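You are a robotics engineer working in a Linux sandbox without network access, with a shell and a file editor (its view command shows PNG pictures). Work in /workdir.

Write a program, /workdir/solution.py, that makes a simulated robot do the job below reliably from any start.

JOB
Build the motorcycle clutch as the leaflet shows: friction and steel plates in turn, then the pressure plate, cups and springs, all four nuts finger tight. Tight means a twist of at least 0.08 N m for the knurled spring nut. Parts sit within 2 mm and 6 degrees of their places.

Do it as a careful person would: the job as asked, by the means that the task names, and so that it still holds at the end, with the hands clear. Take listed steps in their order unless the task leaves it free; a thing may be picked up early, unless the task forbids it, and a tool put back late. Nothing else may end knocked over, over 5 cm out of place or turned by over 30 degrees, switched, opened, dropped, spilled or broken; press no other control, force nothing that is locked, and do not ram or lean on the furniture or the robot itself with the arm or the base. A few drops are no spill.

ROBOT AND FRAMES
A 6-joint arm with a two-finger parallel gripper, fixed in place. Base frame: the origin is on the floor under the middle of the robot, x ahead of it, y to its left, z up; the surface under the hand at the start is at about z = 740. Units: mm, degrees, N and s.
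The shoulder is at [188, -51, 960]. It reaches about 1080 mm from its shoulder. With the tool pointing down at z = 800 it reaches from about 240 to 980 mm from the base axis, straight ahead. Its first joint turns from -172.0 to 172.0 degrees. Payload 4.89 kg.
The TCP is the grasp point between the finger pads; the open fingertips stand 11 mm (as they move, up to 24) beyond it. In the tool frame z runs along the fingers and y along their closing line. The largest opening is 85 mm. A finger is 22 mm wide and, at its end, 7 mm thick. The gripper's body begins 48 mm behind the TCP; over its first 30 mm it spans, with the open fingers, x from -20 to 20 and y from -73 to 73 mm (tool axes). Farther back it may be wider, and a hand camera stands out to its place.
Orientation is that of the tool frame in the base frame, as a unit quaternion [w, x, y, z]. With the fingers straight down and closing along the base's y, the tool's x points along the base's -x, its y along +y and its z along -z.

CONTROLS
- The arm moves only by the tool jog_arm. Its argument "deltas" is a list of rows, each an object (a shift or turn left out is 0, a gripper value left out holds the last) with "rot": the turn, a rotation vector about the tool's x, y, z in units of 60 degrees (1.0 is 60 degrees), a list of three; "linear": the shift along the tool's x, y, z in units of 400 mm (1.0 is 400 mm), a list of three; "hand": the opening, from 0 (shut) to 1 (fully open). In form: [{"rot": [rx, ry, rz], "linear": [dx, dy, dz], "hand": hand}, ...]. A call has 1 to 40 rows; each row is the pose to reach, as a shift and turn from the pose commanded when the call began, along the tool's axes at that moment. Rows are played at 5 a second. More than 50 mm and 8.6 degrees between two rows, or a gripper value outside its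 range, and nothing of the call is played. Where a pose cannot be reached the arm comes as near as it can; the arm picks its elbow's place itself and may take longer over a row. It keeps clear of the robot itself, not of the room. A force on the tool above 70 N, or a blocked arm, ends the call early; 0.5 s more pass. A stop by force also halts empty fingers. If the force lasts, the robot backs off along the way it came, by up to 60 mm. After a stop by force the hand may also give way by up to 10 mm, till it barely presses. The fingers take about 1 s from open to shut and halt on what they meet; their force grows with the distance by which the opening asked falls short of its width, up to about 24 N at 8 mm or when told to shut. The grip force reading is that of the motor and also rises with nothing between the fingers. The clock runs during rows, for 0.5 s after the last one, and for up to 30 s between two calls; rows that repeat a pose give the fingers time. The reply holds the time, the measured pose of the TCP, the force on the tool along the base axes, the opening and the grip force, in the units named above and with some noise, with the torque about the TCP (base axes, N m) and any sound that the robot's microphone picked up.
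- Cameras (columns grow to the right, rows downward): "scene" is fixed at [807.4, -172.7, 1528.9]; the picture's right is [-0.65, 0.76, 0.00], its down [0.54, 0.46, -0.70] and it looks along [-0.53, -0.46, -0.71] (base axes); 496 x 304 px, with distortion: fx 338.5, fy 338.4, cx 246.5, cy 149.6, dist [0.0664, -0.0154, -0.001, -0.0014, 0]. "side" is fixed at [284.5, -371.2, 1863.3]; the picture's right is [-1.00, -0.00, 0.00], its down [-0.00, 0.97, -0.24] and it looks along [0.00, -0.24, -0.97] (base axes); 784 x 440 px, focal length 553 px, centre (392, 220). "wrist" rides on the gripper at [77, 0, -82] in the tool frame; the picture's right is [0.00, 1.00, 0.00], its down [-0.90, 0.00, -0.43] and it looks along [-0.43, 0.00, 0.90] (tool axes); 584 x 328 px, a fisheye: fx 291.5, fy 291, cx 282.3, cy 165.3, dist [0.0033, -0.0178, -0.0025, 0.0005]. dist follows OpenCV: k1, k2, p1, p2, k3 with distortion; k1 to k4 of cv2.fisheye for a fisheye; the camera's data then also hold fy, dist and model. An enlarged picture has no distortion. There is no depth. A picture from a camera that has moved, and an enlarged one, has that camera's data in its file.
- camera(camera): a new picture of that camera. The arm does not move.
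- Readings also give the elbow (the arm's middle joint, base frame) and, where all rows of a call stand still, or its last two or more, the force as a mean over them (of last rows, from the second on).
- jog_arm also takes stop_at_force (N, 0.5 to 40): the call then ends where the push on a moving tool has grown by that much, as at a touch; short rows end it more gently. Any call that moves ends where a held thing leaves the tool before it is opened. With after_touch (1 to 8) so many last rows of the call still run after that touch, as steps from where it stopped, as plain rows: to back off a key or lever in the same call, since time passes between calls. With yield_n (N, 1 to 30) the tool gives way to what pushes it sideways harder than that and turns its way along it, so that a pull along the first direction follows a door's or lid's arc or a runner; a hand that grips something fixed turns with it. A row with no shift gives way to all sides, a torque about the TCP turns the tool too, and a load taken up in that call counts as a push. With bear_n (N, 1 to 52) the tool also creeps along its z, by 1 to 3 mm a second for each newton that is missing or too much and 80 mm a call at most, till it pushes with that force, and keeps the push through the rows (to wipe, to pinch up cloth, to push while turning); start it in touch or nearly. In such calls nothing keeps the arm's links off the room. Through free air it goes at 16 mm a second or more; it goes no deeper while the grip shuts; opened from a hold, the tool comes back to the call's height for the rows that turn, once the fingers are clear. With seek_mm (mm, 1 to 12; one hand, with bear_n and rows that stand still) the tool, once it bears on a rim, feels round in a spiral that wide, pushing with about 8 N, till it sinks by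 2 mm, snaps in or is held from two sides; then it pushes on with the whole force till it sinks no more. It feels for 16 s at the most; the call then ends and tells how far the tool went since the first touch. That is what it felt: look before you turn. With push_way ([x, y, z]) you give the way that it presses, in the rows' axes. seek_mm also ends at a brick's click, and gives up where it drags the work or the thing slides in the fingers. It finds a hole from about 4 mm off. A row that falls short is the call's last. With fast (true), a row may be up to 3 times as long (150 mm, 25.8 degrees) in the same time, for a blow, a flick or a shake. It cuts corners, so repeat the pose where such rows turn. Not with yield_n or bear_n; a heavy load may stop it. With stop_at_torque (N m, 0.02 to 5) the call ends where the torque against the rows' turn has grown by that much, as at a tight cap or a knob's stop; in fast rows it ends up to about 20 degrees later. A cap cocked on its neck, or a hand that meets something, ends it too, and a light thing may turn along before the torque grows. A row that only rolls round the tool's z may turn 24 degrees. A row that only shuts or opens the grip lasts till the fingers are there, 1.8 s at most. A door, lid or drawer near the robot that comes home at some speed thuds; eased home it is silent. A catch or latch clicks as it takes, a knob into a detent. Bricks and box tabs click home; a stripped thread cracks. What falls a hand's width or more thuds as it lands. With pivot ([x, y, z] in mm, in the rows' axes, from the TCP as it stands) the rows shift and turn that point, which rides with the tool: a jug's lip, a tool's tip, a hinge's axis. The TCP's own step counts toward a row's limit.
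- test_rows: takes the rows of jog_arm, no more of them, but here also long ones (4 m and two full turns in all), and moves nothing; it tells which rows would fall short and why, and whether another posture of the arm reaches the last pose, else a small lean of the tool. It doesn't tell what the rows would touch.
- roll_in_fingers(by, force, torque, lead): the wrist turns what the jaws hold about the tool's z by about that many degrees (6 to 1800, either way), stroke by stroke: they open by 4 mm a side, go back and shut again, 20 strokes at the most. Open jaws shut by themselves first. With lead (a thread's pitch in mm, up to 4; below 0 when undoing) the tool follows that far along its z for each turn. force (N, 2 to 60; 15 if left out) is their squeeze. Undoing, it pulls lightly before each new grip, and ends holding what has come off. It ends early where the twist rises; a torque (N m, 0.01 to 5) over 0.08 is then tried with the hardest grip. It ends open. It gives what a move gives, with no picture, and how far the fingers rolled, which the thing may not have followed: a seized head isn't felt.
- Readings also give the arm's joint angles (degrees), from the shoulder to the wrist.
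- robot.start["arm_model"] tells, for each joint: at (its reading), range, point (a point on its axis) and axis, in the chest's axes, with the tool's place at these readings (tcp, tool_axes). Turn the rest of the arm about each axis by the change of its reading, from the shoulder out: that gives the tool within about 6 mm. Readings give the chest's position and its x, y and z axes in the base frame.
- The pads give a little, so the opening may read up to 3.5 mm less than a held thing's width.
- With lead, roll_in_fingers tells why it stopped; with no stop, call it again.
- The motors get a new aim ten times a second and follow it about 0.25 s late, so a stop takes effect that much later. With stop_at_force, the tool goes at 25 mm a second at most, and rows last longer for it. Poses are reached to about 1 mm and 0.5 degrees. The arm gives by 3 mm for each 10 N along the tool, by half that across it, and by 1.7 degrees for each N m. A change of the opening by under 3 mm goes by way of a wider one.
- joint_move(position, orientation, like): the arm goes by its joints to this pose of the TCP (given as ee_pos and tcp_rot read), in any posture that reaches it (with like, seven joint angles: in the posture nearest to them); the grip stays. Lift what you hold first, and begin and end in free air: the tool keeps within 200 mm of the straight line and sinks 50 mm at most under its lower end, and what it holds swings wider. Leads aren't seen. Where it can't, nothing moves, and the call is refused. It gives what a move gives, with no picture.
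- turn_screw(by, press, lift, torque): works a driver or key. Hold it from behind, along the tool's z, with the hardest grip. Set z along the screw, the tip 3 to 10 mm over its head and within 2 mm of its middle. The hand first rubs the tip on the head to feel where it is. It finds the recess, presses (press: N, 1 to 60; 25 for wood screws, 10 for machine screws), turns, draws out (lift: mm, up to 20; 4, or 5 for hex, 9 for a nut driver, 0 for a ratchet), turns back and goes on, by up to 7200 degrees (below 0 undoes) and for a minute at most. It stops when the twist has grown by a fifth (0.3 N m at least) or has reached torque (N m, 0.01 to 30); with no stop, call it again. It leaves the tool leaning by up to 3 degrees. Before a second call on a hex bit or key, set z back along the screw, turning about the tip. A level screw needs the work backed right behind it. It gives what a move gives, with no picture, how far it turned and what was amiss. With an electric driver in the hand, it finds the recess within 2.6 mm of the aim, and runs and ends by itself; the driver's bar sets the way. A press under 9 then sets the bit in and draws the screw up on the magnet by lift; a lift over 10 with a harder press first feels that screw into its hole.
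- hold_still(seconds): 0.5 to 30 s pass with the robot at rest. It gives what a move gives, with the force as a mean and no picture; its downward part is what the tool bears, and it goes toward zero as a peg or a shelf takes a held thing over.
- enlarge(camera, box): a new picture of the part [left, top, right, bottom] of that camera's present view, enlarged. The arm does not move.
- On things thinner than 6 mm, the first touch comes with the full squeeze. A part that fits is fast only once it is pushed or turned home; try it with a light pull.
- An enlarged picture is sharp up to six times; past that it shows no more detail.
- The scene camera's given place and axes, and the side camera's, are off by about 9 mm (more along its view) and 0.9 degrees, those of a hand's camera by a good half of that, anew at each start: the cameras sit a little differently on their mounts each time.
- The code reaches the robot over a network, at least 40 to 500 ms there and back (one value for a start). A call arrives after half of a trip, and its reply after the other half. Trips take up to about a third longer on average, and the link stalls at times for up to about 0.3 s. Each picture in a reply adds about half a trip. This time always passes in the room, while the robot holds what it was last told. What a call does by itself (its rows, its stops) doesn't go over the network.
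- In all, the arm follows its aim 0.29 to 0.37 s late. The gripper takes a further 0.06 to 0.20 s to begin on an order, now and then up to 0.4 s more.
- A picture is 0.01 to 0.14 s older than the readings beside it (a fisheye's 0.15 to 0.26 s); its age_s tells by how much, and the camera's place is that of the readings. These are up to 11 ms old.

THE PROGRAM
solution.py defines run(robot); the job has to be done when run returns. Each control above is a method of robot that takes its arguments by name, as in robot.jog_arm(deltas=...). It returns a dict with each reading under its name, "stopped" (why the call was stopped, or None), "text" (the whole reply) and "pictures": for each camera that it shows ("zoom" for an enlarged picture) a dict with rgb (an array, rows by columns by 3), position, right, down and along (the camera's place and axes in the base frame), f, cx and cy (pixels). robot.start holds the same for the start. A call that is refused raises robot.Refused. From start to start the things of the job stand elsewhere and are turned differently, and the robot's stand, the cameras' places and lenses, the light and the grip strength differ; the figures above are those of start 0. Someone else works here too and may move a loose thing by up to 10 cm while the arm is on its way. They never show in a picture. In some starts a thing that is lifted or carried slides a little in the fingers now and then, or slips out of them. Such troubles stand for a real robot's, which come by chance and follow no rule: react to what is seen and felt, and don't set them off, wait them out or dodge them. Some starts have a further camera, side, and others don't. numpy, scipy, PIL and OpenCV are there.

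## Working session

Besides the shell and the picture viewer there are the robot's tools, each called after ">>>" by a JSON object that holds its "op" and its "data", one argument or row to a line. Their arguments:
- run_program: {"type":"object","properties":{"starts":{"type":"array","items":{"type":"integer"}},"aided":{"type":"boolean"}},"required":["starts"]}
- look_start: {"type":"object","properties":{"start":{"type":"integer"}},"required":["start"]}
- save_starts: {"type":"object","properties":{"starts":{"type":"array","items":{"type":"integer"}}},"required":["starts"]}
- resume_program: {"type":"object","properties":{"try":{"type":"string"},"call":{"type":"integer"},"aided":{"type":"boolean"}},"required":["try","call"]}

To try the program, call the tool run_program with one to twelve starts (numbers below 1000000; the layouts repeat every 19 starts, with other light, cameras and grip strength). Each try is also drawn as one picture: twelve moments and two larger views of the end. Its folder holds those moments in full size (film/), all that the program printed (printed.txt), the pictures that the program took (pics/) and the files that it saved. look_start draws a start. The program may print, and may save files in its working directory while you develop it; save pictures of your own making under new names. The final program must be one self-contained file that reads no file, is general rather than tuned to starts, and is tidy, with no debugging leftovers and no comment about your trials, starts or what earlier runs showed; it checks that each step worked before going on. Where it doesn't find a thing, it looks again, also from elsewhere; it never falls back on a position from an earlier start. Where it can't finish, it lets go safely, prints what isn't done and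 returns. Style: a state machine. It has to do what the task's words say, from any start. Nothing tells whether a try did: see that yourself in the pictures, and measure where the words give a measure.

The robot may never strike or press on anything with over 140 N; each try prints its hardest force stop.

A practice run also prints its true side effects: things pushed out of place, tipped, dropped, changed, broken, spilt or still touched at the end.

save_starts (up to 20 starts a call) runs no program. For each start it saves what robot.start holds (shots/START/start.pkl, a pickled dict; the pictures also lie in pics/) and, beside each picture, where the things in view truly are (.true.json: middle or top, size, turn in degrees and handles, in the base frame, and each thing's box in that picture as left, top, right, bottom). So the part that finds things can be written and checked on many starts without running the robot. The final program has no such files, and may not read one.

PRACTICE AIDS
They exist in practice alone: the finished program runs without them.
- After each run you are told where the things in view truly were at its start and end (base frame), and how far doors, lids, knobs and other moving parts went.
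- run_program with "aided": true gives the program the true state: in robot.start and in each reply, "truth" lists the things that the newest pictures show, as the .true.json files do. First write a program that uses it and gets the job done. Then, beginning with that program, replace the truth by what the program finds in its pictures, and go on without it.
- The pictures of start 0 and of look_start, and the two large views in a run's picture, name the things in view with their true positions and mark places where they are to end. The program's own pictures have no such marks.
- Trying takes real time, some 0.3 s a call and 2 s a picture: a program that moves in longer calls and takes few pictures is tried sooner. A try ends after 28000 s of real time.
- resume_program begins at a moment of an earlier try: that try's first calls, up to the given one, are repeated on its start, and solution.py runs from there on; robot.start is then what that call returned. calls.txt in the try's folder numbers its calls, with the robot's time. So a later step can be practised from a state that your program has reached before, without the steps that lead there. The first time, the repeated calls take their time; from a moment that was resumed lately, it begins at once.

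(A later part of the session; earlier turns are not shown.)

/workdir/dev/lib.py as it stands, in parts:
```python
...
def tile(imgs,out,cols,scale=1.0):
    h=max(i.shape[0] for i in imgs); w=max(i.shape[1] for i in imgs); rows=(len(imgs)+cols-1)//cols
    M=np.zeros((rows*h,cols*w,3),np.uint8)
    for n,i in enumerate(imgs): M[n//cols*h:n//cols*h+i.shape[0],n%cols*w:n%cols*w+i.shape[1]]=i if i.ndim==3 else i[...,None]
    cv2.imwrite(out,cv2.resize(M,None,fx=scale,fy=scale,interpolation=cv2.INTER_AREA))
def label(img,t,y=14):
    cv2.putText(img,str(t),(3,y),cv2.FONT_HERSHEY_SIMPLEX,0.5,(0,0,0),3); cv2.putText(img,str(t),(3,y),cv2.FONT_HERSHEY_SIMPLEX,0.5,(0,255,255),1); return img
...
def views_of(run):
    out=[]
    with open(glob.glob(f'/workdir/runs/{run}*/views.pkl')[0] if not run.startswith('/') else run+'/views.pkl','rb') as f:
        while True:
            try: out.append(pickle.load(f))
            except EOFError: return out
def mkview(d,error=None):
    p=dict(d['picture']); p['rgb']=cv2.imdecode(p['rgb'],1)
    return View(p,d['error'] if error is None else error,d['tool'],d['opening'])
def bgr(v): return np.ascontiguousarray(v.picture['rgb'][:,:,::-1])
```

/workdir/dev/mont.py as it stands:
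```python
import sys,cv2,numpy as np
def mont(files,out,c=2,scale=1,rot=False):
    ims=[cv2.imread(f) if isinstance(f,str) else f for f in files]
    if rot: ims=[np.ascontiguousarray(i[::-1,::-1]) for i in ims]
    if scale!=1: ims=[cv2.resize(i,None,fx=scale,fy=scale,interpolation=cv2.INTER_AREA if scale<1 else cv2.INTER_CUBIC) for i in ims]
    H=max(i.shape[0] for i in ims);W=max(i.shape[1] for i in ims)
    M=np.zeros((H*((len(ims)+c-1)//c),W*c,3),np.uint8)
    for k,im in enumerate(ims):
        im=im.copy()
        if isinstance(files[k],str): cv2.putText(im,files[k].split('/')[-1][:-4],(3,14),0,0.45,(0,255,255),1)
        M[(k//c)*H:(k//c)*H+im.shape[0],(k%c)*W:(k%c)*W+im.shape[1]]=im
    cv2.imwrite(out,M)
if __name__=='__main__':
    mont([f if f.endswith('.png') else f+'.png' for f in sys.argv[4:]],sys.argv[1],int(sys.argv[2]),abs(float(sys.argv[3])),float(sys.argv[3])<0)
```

>>> {"op": "run_program", "data": {
  "starts": [19,21,25,26],
  "aided": true
}}

```text
start 19: the program ran to its end; ended at 80 s after 51 calls; force stops 0; side effects: none; picture: runs/010_start19/film.png
truly, at the start (base frame, mm): friction plate middle [395.0, -577.0, 755.0], turned 180.0 degrees; steel clutch plate middle [15.0, -577.0, 754.0], turned -177.0 degrees; friction plate middle [395.0, -747.0, 755.0], turned 176.0 degrees; steel clutch plate middle [15.0, -747.0, 754.0], turned 178.0 degrees; friction plate middle [587.0, -557.0, 753.0], turned -171.0 degrees; steel clutch plate middle [-156.0, -577.0, 754.0], turned -179.0 degrees; friction plate middle [565.0, -747.0, 755.0], turned 177.0 degrees; pressure plate middle [-200.0, -563.0, 766.0], turned 27.0 degrees; spring cup middle [294.0, -615.0, 750.0], turned -92.0 degrees; clutch spring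 middle [213.0, -861.0, 755.0], turned -89.0 degrees; spring cup middle [192.0, -635.0, 750.0], turned -116.0 degrees; clutch spring middle [157.0, -494.0, 755.0], turned -16.0 degrees; spring cup middle [162.0, -566.0, 750.0], turned -167.0 degrees; clutch spring middle [242.0, -633.0, 755.0], turned 75.0 degrees; spring cup middle [133.0, -621.0, 750.0], turned -135.0 degrees; clutch spring middle [178.0, -846.0, 755.0], turned -35.0 degrees
truly, at the end (base frame, mm): friction plate middle [395.0, -577.0, 755.0], turned 180.0 degrees; steel clutch plate middle [15.0, -577.0, 754.0], turned -177.0 degrees; friction plate middle [395.0, -747.0, 755.0], turned 176.0 degrees; steel clutch plate middle [15.0, -747.0, 754.0], turned 178.0 degrees; friction plate middle [587.0, -557.0, 753.0], turned -171.0 degrees; steel clutch plate middle [-156.0, -577.0, 754.0], turned -179.0 degrees; friction plate middle [565.0, -747.0, 755.0], turned 177.0 degrees; pressure plate middle [-200.0, -563.0, 766.0], turned 27.0 degrees; spring cup middle [294.0, -615.0, 750.0], turned -92.0 degrees; clutch spring middle [213.0, -861.0, 755.0], turned -89.0 degrees; spring cup middle [192.0, -635.0, 750.0], turned -116.0 degrees; clutch spring middle [157.0, -494.0, 755.0], turned -16.0 degrees; spring cup middle [162.0, -566.0, 750.0], turned -167.0 degrees; clutch spring middle [242.0, -633.0, 755.0], turned 75.0 degrees; spring cup middle [133.0, -621.0, 750.0], turned -135.0 degrees; clutch spring middle [178.0, -846.0, 755.0], turned -35.0 degrees
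first 0.012 (206.0 -745.0 740.0 y0.0 t0.0) (205.5 -740.6 750.8 y0.3 t0.3) 0.86
cal (205.4 -742.5 750.7 y0.3 t0.4) 0.91 [-91. 849. 948. -16.   2.  77.] 10.6
cal (206.7 -735.7 750.0 y0.4 t0.4) 0.89 [-84. 650. 932.  18. -12.  33.] 14.2
cal (202.4 -742.3 750.2 y0.4 t0.3) 0.92 [-95. 851. 923. -17.  11.  -6.] 17.7
cal (208.4 -738.0 750.0 y0.3 t0.5) 0.89 [-77. 759. 921.   2. -24. -30.] 21.2
cal (204.5 -742.1 750.7 y0.4 t0.2) 0.9 [-88. 814. 953. -10.   0. -89.] 24.8
mount [ 1.24 -5.55  9.68] [-0.33 -0.35  0.68] (205.0 -740.0 740.1 y-0.4 t0.0) 0.26909224942427334
survey 0 -30 [ -89.  767. 1056.   -2.    0.    1.] 29.2
survey 320 -10 [ -76.  802. 1045.    2.   15.   15.] 32.1
survey 320 190 [ -64.  799. 1052.  -13.    6.   25.] 34.6
survey 0 190 [ -89.  664. 1052.  -14.    0.    1.] 37.9
survey -300 190 [-103.  642. 1040.  -11.  -18.  -12.] 40.8
survey -300 -10 [-101.  732. 1046.    1.  -15.  -11.] 43.2
settle [[1.0, 0.3, -1.6], [0.1, -0.3, 0.6], [-0.7, -0.1, 0.3], [0.0, 0.7, 0.2], [0.0, -1.0, 0.5]]
settle [[0.3, 0.6, -0.3], [1.0, -0.0, -0.4], [-1.2, -1.0, 0.6], [0.2, 1.5, -0.2], [0.1, -0.3, 0.1]]
settle [[0.9, 0.9, -0.9], [0.1, -1.2, 0.9], [0.2, 0.2, 0.3], [0.4, 0.2, 0.2], [-0.6, -0.3, 0.1]]
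end 79.6

start 21: the program ran to its end; ended at 70 s after 47 calls; force stops 0; side effects: none; picture: runs/010_start21/film.png
truly, at the start (base frame, mm): friction plate middle [395.0, -577.0, 755.0], turned 180.0 degrees; steel clutch plate middle [15.0, -577.0, 754.0], turned -177.0 degrees; friction plate middle [395.0, -747.0, 755.0], turned 176.0 degrees; steel clutch plate middle [15.0, -747.0, 754.0], turned 178.0 degrees; friction plate middle [576.0, -560.0, 755.0], turned -169.0 degrees; steel clutch plate middle [-155.0, -576.0, 754.0], turned -180.0 degrees; friction plate middle [565.0, -747.0, 755.0], turned 177.0 degrees; pressure plate middle [-161.0, -670.0, 766.0], turned 140.0 degrees; spring cup middle [154.0, -631.0, 750.0], turned -98.0 degrees; clutch spring middle [126.0, -558.0, 755.0], turned -64.0 degrees; spring cup middle [197.0, -583.0, 750.0], turned 61.0 degrees; clutch spring middle [289.0, -686.0, 755.0], turned 66.0 degrees; spring cup middle [247.0, -556.0, 750.0], turned 164.0 degrees; clutch spring middle [259.0, -606.0, 755.0], turned -119.0 degrees; spring cup middle [-67.0, -483.0, 750.0], turned -4.0 degrees; clutch spring middle [287.0, -476.0, 755.0], turned -113.0 degrees
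truly, at the end (base frame, mm): friction plate middle [395.0, -577.0, 755.0], turned 180.0 degrees; steel clutch plate middle [15.0, -577.0, 754.0], turned -177.0 degrees; friction plate middle [395.0, -747.0, 755.0], turned 176.0 degrees; steel clutch plate middle [15.0, -747.0, 754.0], turned 178.0 degrees; friction plate middle [576.0, -560.0, 755.0], turned -169.0 degrees; steel clutch plate middle [-155.0, -576.0, 754.0], turned -180.0 degrees; friction plate middle [565.0, -747.0, 755.0], turned 177.0 degrees; pressure plate middle [-161.0, -670.0, 766.0], turned 140.0 degrees; spring cup middle [154.0, -631.0, 750.0], turned -98.0 degrees; clutch spring middle [126.0, -558.0, 755.0], turned -64.0 degrees; spring cup middle [197.0, -583.0, 750.0], turned 61.0 degrees; clutch spring middle [289.0, -686.0, 755.0], turned 66.0 degrees; spring cup middle [247.0, -556.0, 750.0], turned 164.0 degrees; clutch spring middle [259.0, -606.0, 755.0], turned -119.0 degrees; spring cup middle [-67.0, -483.0, 750.0], turned -4.0 degrees; clutch spring middle [287.0, -476.0, 755.0], turned -113.0 degrees
first 0.024 (201.0 -743.0 740.0 y0.0 t0.0) (202.0 -742.7 740.4 y0.3 t0.4) 0.86
cal (203.3 -736.3 741.3 y0.2 t0.6) 0.87 [-91. 850. 939. -16.   2.  78.] 8.7
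cal (201.1 -739.0 740.9 y0.1 t0.5) 0.89 [-84. 653. 923.  18. -13.  35.] 12.2
cal (201.5 -741.5 739.1 y0.3 t0.3) 0.92 [-95. 847. 912. -16.  12.  -5.] 15.8
cal (203.6 -743.3 741.4 y0.2 t0.4) 0.88 [-77. 762. 912.   1. -24. -29.] 19.1
cal (206.3 -744.0 739.8 y0.3 t0.3) 0.91 [-88. 816. 944. -10.   0. -88.] 22.4
mount [ 3.19 -2.89 -0.51] [-0.32  0.05  0.41] (205.1 -740.0 740.0 y-0.2 t0.0) 0.3626332048744223
survey 0 -30 [ -90.  768. 1046.   -2.    0.    1.] 26.9
survey 320 -10 [ -76.  799. 1034.    2.   15.   14.] 29.5
survey 320 190 [ -65.  794. 1042.  -13.    6.   25.] 31.8
survey 0 190 [ -89.  662. 1044.  -14.    0.    1.] 35.0
survey -300 190 [-103.  642. 1033.  -10.  -18.  -13.] 37.6
survey -300 -10 [-102.  735. 1037.    1.  -15.  -12.] 39.8
settle [[-0.3, -0.1, 2.4], [-0.2, -0.3, -0.6], [0.7, 0.3, -0.5], [-0.7, 0.0, -0.5], [0.7, 0.3, -0.5]]
settle [[0.4, 0.2, -0.7], [0.3, 0.2, -0.7], [-0.6, -0.2, 1.3], [0.2, 0.3, 0.3], [0.2, 0.3, 0.3]]
settle [[1.3, 0.4, -0.3], [-0.0, 0.1, 0.5], [-0.0, 0.1, 0.5], [-0.0, 0.1, 0.5], [-0.0, 0.1, 0.5]]
end 69.7

start 25: the program ran to its end; ended at 73 s after 49 calls; force stops 0; side effects: none; picture: runs/010_start25/film.png
truly, at the start (base frame, mm): friction plate middle [345.0, -527.0, 755.0], turned 180.0 degrees; steel clutch plate middle [-35.0, -527.0, 754.0], turned -177.0 degrees; friction plate middle [345.0, -697.0, 755.0], turned 176.0 degrees; steel clutch plate middle [-35.0, -697.0, 754.0], turned 178.0 degrees; friction plate middle [507.0, -529.0, 755.0], turned -177.0 degrees; steel clutch plate middle [-205.0, -526.0, 754.0], turned 180.0 degrees; friction plate middle [515.0, -697.0, 755.0], turned 177.0 degrees; pressure plate middle [-213.0, -629.0, 765.0], turned -2.0 degrees; spring cup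 middle [190.0, -796.0, 750.0], turned -90.0 degrees; clutch spring middle [146.0, -837.0, 755.0], turned 11.0 degrees; spring cup middle [232.0, -537.0, 750.0], turned -67.0 degrees; clutch spring middle [159.0, -433.0, 755.0], turned -20.0 degrees; spring cup middle [182.0, -552.0, 750.0], turned -16.0 degrees; clutch spring middle [146.0, -786.0, 755.0], turned -25.0 degrees; spring cup middle [210.0, -602.0, 750.0], turned -127.0 degrees; clutch spring middle [3.0, -792.0, 755.0], turned 26.0 degrees
truly, at the end (base frame, mm): friction plate middle [345.0, -527.0, 755.0], turned 180.0 degrees; steel clutch plate middle [-35.0, -527.0, 754.0], turned -177.0 degrees; friction plate middle [345.0, -697.0, 755.0], turned 176.0 degrees; steel clutch plate middle [-35.0, -697.0, 754.0], turned 178.0 degrees; friction plate middle [507.0, -529.0, 755.0], turned -177.0 degrees; steel clutch plate middle [-205.0, -526.0, 754.0], turned 180.0 degrees; friction plate middle [515.0, -697.0, 755.0], turned 177.0 degrees; pressure plate middle [-213.0, -629.0, 765.0], turned -2.0 degrees; spring cup middle [190.0, -796.0, 750.0], turned -90.0 degrees; clutch spring middle [146.0, -837.0, 755.0], turned 11.0 degrees; spring cup middle [232.0, -537.0, 750.0], turned -67.0 degrees; clutch spring middle [159.0, -433.0, 755.0], turned -20.0 degrees; spring cup middle [182.0, -552.0, 750.0], turned -16.0 degrees; clutch spring middle [146.0, -786.0, 755.0], turned -25.0 degrees; spring cup middle [210.0, -602.0, 750.0], turned -127.0 degrees; clutch spring middle [3.0, -792.0, 755.0], turned 26.0 degrees
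first 0.071 (156.0 -689.0 740.0 y0.0 t0.0) (156.7 -688.6 735.6 y0.1 t0.3) 0.92
cal (155.6 -690.9 734.9 y0.1 t0.1) 0.93 [-95. 790. 934. -16.   1.  76.] 9.3
cal (155.6 -692.6 735.6 y0.1 t0.1) 0.94 [-87. 590. 918.  18. -12.  33.] 12.6
cal (158.9 -688.3 736.5 y0.1 t0.2) 0.96 [-102.  844.  892.  -28.   17.  -10.] 15.8
cal (154.4 -689.1 734.6 y0.0 t0.2) 0.91 [-80. 699. 906.   2. -24. -30.] 19.5
cal (154.9 -687.1 735.6 y0.1 t0.1) 0.91 [-92. 755. 938. -10.  -0. -90.] 22.9
mount [-1.67  1.98 -4.45] [-0.04 -0.09  0.01] (154.9 -690.0 740.1 y0.1 t0.0) 0.26285853633154727
survey 0 -30 [ -93.  823. 1037.  -14.   -1.   -2.] 27.1
survey 320 -10 [ -80.  838. 1026.  -11.   17.   10.] 29.7
survey 320 190 [ -66.  726. 1037.  -13.    6.   23.] 32.3
survey 0 190 [ -93.  602. 1038.  -14.   -1.   -3.] 35.4
survey -300 190 [-106.  698. 1012.  -21.  -21.  -15.] 38.0
survey -300 -10 [-113.  822. 1037.  -13.   -6.  -23.] 40.3
settle [[0.2, 0.7, -0.9], [-0.1, -0.9, 0.8], [-0.5, 0.0, -0.3], [-0.6, 0.0, -0.3], [0.0, 0.5, -0.2]]
settle [[0.3, 0.0, 0.2], [0.2, 0.1, 0.2], [0.3, 0.0, 0.2], [-0.6, -0.4, 0.1], [0.1, 0.2, 0.0]]
settle [[0.1, 0.2, 0.9], [-0.4, 0.2, 0.0], [0.4, -0.6, 0.0], [-0.2, 0.0, 0.0], [-0.2, 0.0, 0.0]]
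end 73.4

start 26: the program ran to its end; ended at 79 s after 51 calls; force stops 0; side effects: none; picture: runs/010_start26/film.png
truly, at the start (base frame, mm): friction plate middle [793.0, -23.0, 755.0], turned -135.0 degrees; steel clutch plate middle [525.0, -291.0, 754.0], turned -132.0 degrees; friction plate middle [914.0, -143.0, 755.0], turned -139.0 degrees; steel clutch plate middle [645.0, -412.0, 754.0], turned -137.0 degrees; friction plate middle [907.0, 118.0, 755.0], turned -132.0 degrees; steel clutch plate middle [426.0, -410.0, 754.0], turned -130.0 degrees; friction plate middle [1034.0, -23.0, 755.0], turned -138.0 degrees; pressure plate middle [599.0, -491.0, 766.0], turned -26.0 degrees; spring cup middle [832.0, -346.0, 750.0], turned 27.0 degrees; clutch spring middle [728.0, -358.0, 755.0], turned -34.0 degrees; spring cup middle [691.0, -177.0, 750.0], turned -63.0 degrees; clutch spring middle [571.0, -205.0, 755.0], turned -115.0 degrees; spring cup middle [646.0, -247.0, 750.0], turned -171.0 degrees; clutch spring middle [341.0, -335.0, 755.0], turned 174.0 degrees; spring cup middle [683.0, -302.0, 750.0], turned 133.0 degrees; clutch spring middle [703.0, -101.0, 755.0], turned -24.0 degrees
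truly, at the end (base frame, mm): friction plate middle [793.0, -23.0, 755.0], turned -135.0 degrees; steel clutch plate middle [525.0, -291.0, 754.0], turned -132.0 degrees; friction plate middle [914.0, -143.0, 755.0], turned -139.0 degrees; steel clutch plate middle [645.0, -412.0, 754.0], turned -137.0 degrees; friction plate middle [907.0, 118.0, 755.0], turned -132.0 degrees; steel clutch plate middle [426.0, -410.0, 754.0], turned -130.0 degrees; friction plate middle [1034.0, -23.0, 755.0], turned -138.0 degrees; pressure plate middle [599.0, -491.0, 766.0], turned -26.0 degrees; spring cup middle [832.0, -346.0, 750.0], turned 27.0 degrees; clutch spring middle [728.0, -358.0, 755.0], turned -34.0 degrees; spring cup middle [691.0, -177.0, 750.0], turned -63.0 degrees; clutch spring middle [571.0, -205.0, 755.0], turned -115.0 degrees; spring cup middle [646.0, -247.0, 750.0], turned -171.0 degrees; clutch spring middle [341.0, -335.0, 755.0], turned 174.0 degrees; spring cup middle [683.0, -302.0, 750.0], turned 133.0 degrees; clutch spring middle [703.0, -101.0, 755.0], turned -24.0 degrees
first 0.045 (779.0 -269.0 740.0 y45.0 t0.0) (777.1 -267.0 745.1 y45.1 t0.5) 0.91
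cal (780.2 -272.3 744.1 y45.0 t0.6) 0.9 [-33. 856. 943. -16.   3.  81.] 9.2
cal (776.2 -266.6 743.8 y45.3 t0.6) 0.87 [-24. 668. 928.  17. -14.  39.] 12.6
cal (775.1 -269.1 746.1 y45.2 t0.7) 0.93 [-37. 850. 918. -15.  13.  -2.] 16.0
cal (771.9 -266.5 743.6 y44.9 t0.6) 0.89 [-18. 783. 915.  -0. -24. -25.] 19.4
cal (770.2 -272.1 745.7 y45.2 t0.6) 0.91 [-30. 823. 948. -10.   1. -85.] 23.0
mount [-2.23 -1.81  5.08] [-0.41 -0.36 -0.15] (774.3 -272.0 740.1 y45.1 t0.0) 0.2453301538302739
survey 0 -30 [ -31.  775. 1050.   -2.    0.   14.] 27.8
survey 320 -10 [ -15.  757. 1031.   16.    8.   29.] 30.8
survey 320 190 [ -16.  774. 1038.   -5.   20.   30.] 33.1
survey 0 190 [ -29.  678. 1047.  -13.    4.   16.] 35.9
survey -300 190 [ -56.  601. 1047.  -14.   -3.  -11.] 39.0
survey -300 -10 [ -53.  804. 1047.  -14.   -2.   -8.] 41.7
settle [[-1.1, 0.5, -0.9], [0.2, -0.5, 0.2], [-0.1, -0.3, 0.2], [-0.1, -0.3, 0.1], [-0.2, 0.7, 0.2]]
settle [[-0.5, 0.5, 0.5], [-0.5, -0.9, -0.7], [0.7, 0.9, -0.3], [-0.4, -0.6, -0.2], [-0.3, -0.1, 0.4]]
settle [[-0.6, 0.2, -0.4], [0.1, -0.3, 0.4], [0.1, -0.3, 0.4], [-0.7, -0.5, -0.6], [0.3, -0.5, 0.2]]
end 78.5
```

```bash
cd /workdir; ls -la --time-style=full-iso runs/ | tail -5
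```

```text
drwxr-xr-x  4 agent agent 4096 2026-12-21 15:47:59.567541335 +0000 009_start0
drwxr-xr-x  4 agent agent 4096 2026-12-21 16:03:57.055598251 +0000 010_start19
drwxr-xr-x  4 agent agent 4096 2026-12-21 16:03:54.791598116 +0000 010_start21
drwxr-xr-x  4 agent agent 4096 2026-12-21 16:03:56.783598235 +0000 010_start25
drwxr-xr-x  4 agent agent 4096 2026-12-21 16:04:00.875598478 +0000 010_start26
```

```bash
cd /workdir/dev && python3 - <<'EOF'
from lib import *
ims=[]
for r in ('010_start21','010_start25'):
    for d in views_of(r)[6:]:
        v=mkview(d); im=bgr(v).copy(); im[v.free==0]=(im[v.free==0]*0.7+[0,0,60]).astype(np.uint8); ims.append(label(im,f"{r} {d['n']}"))
tile(ims,'/workdir/v/a.png',5,0.68)
EOF
```

```text
(no output)
```

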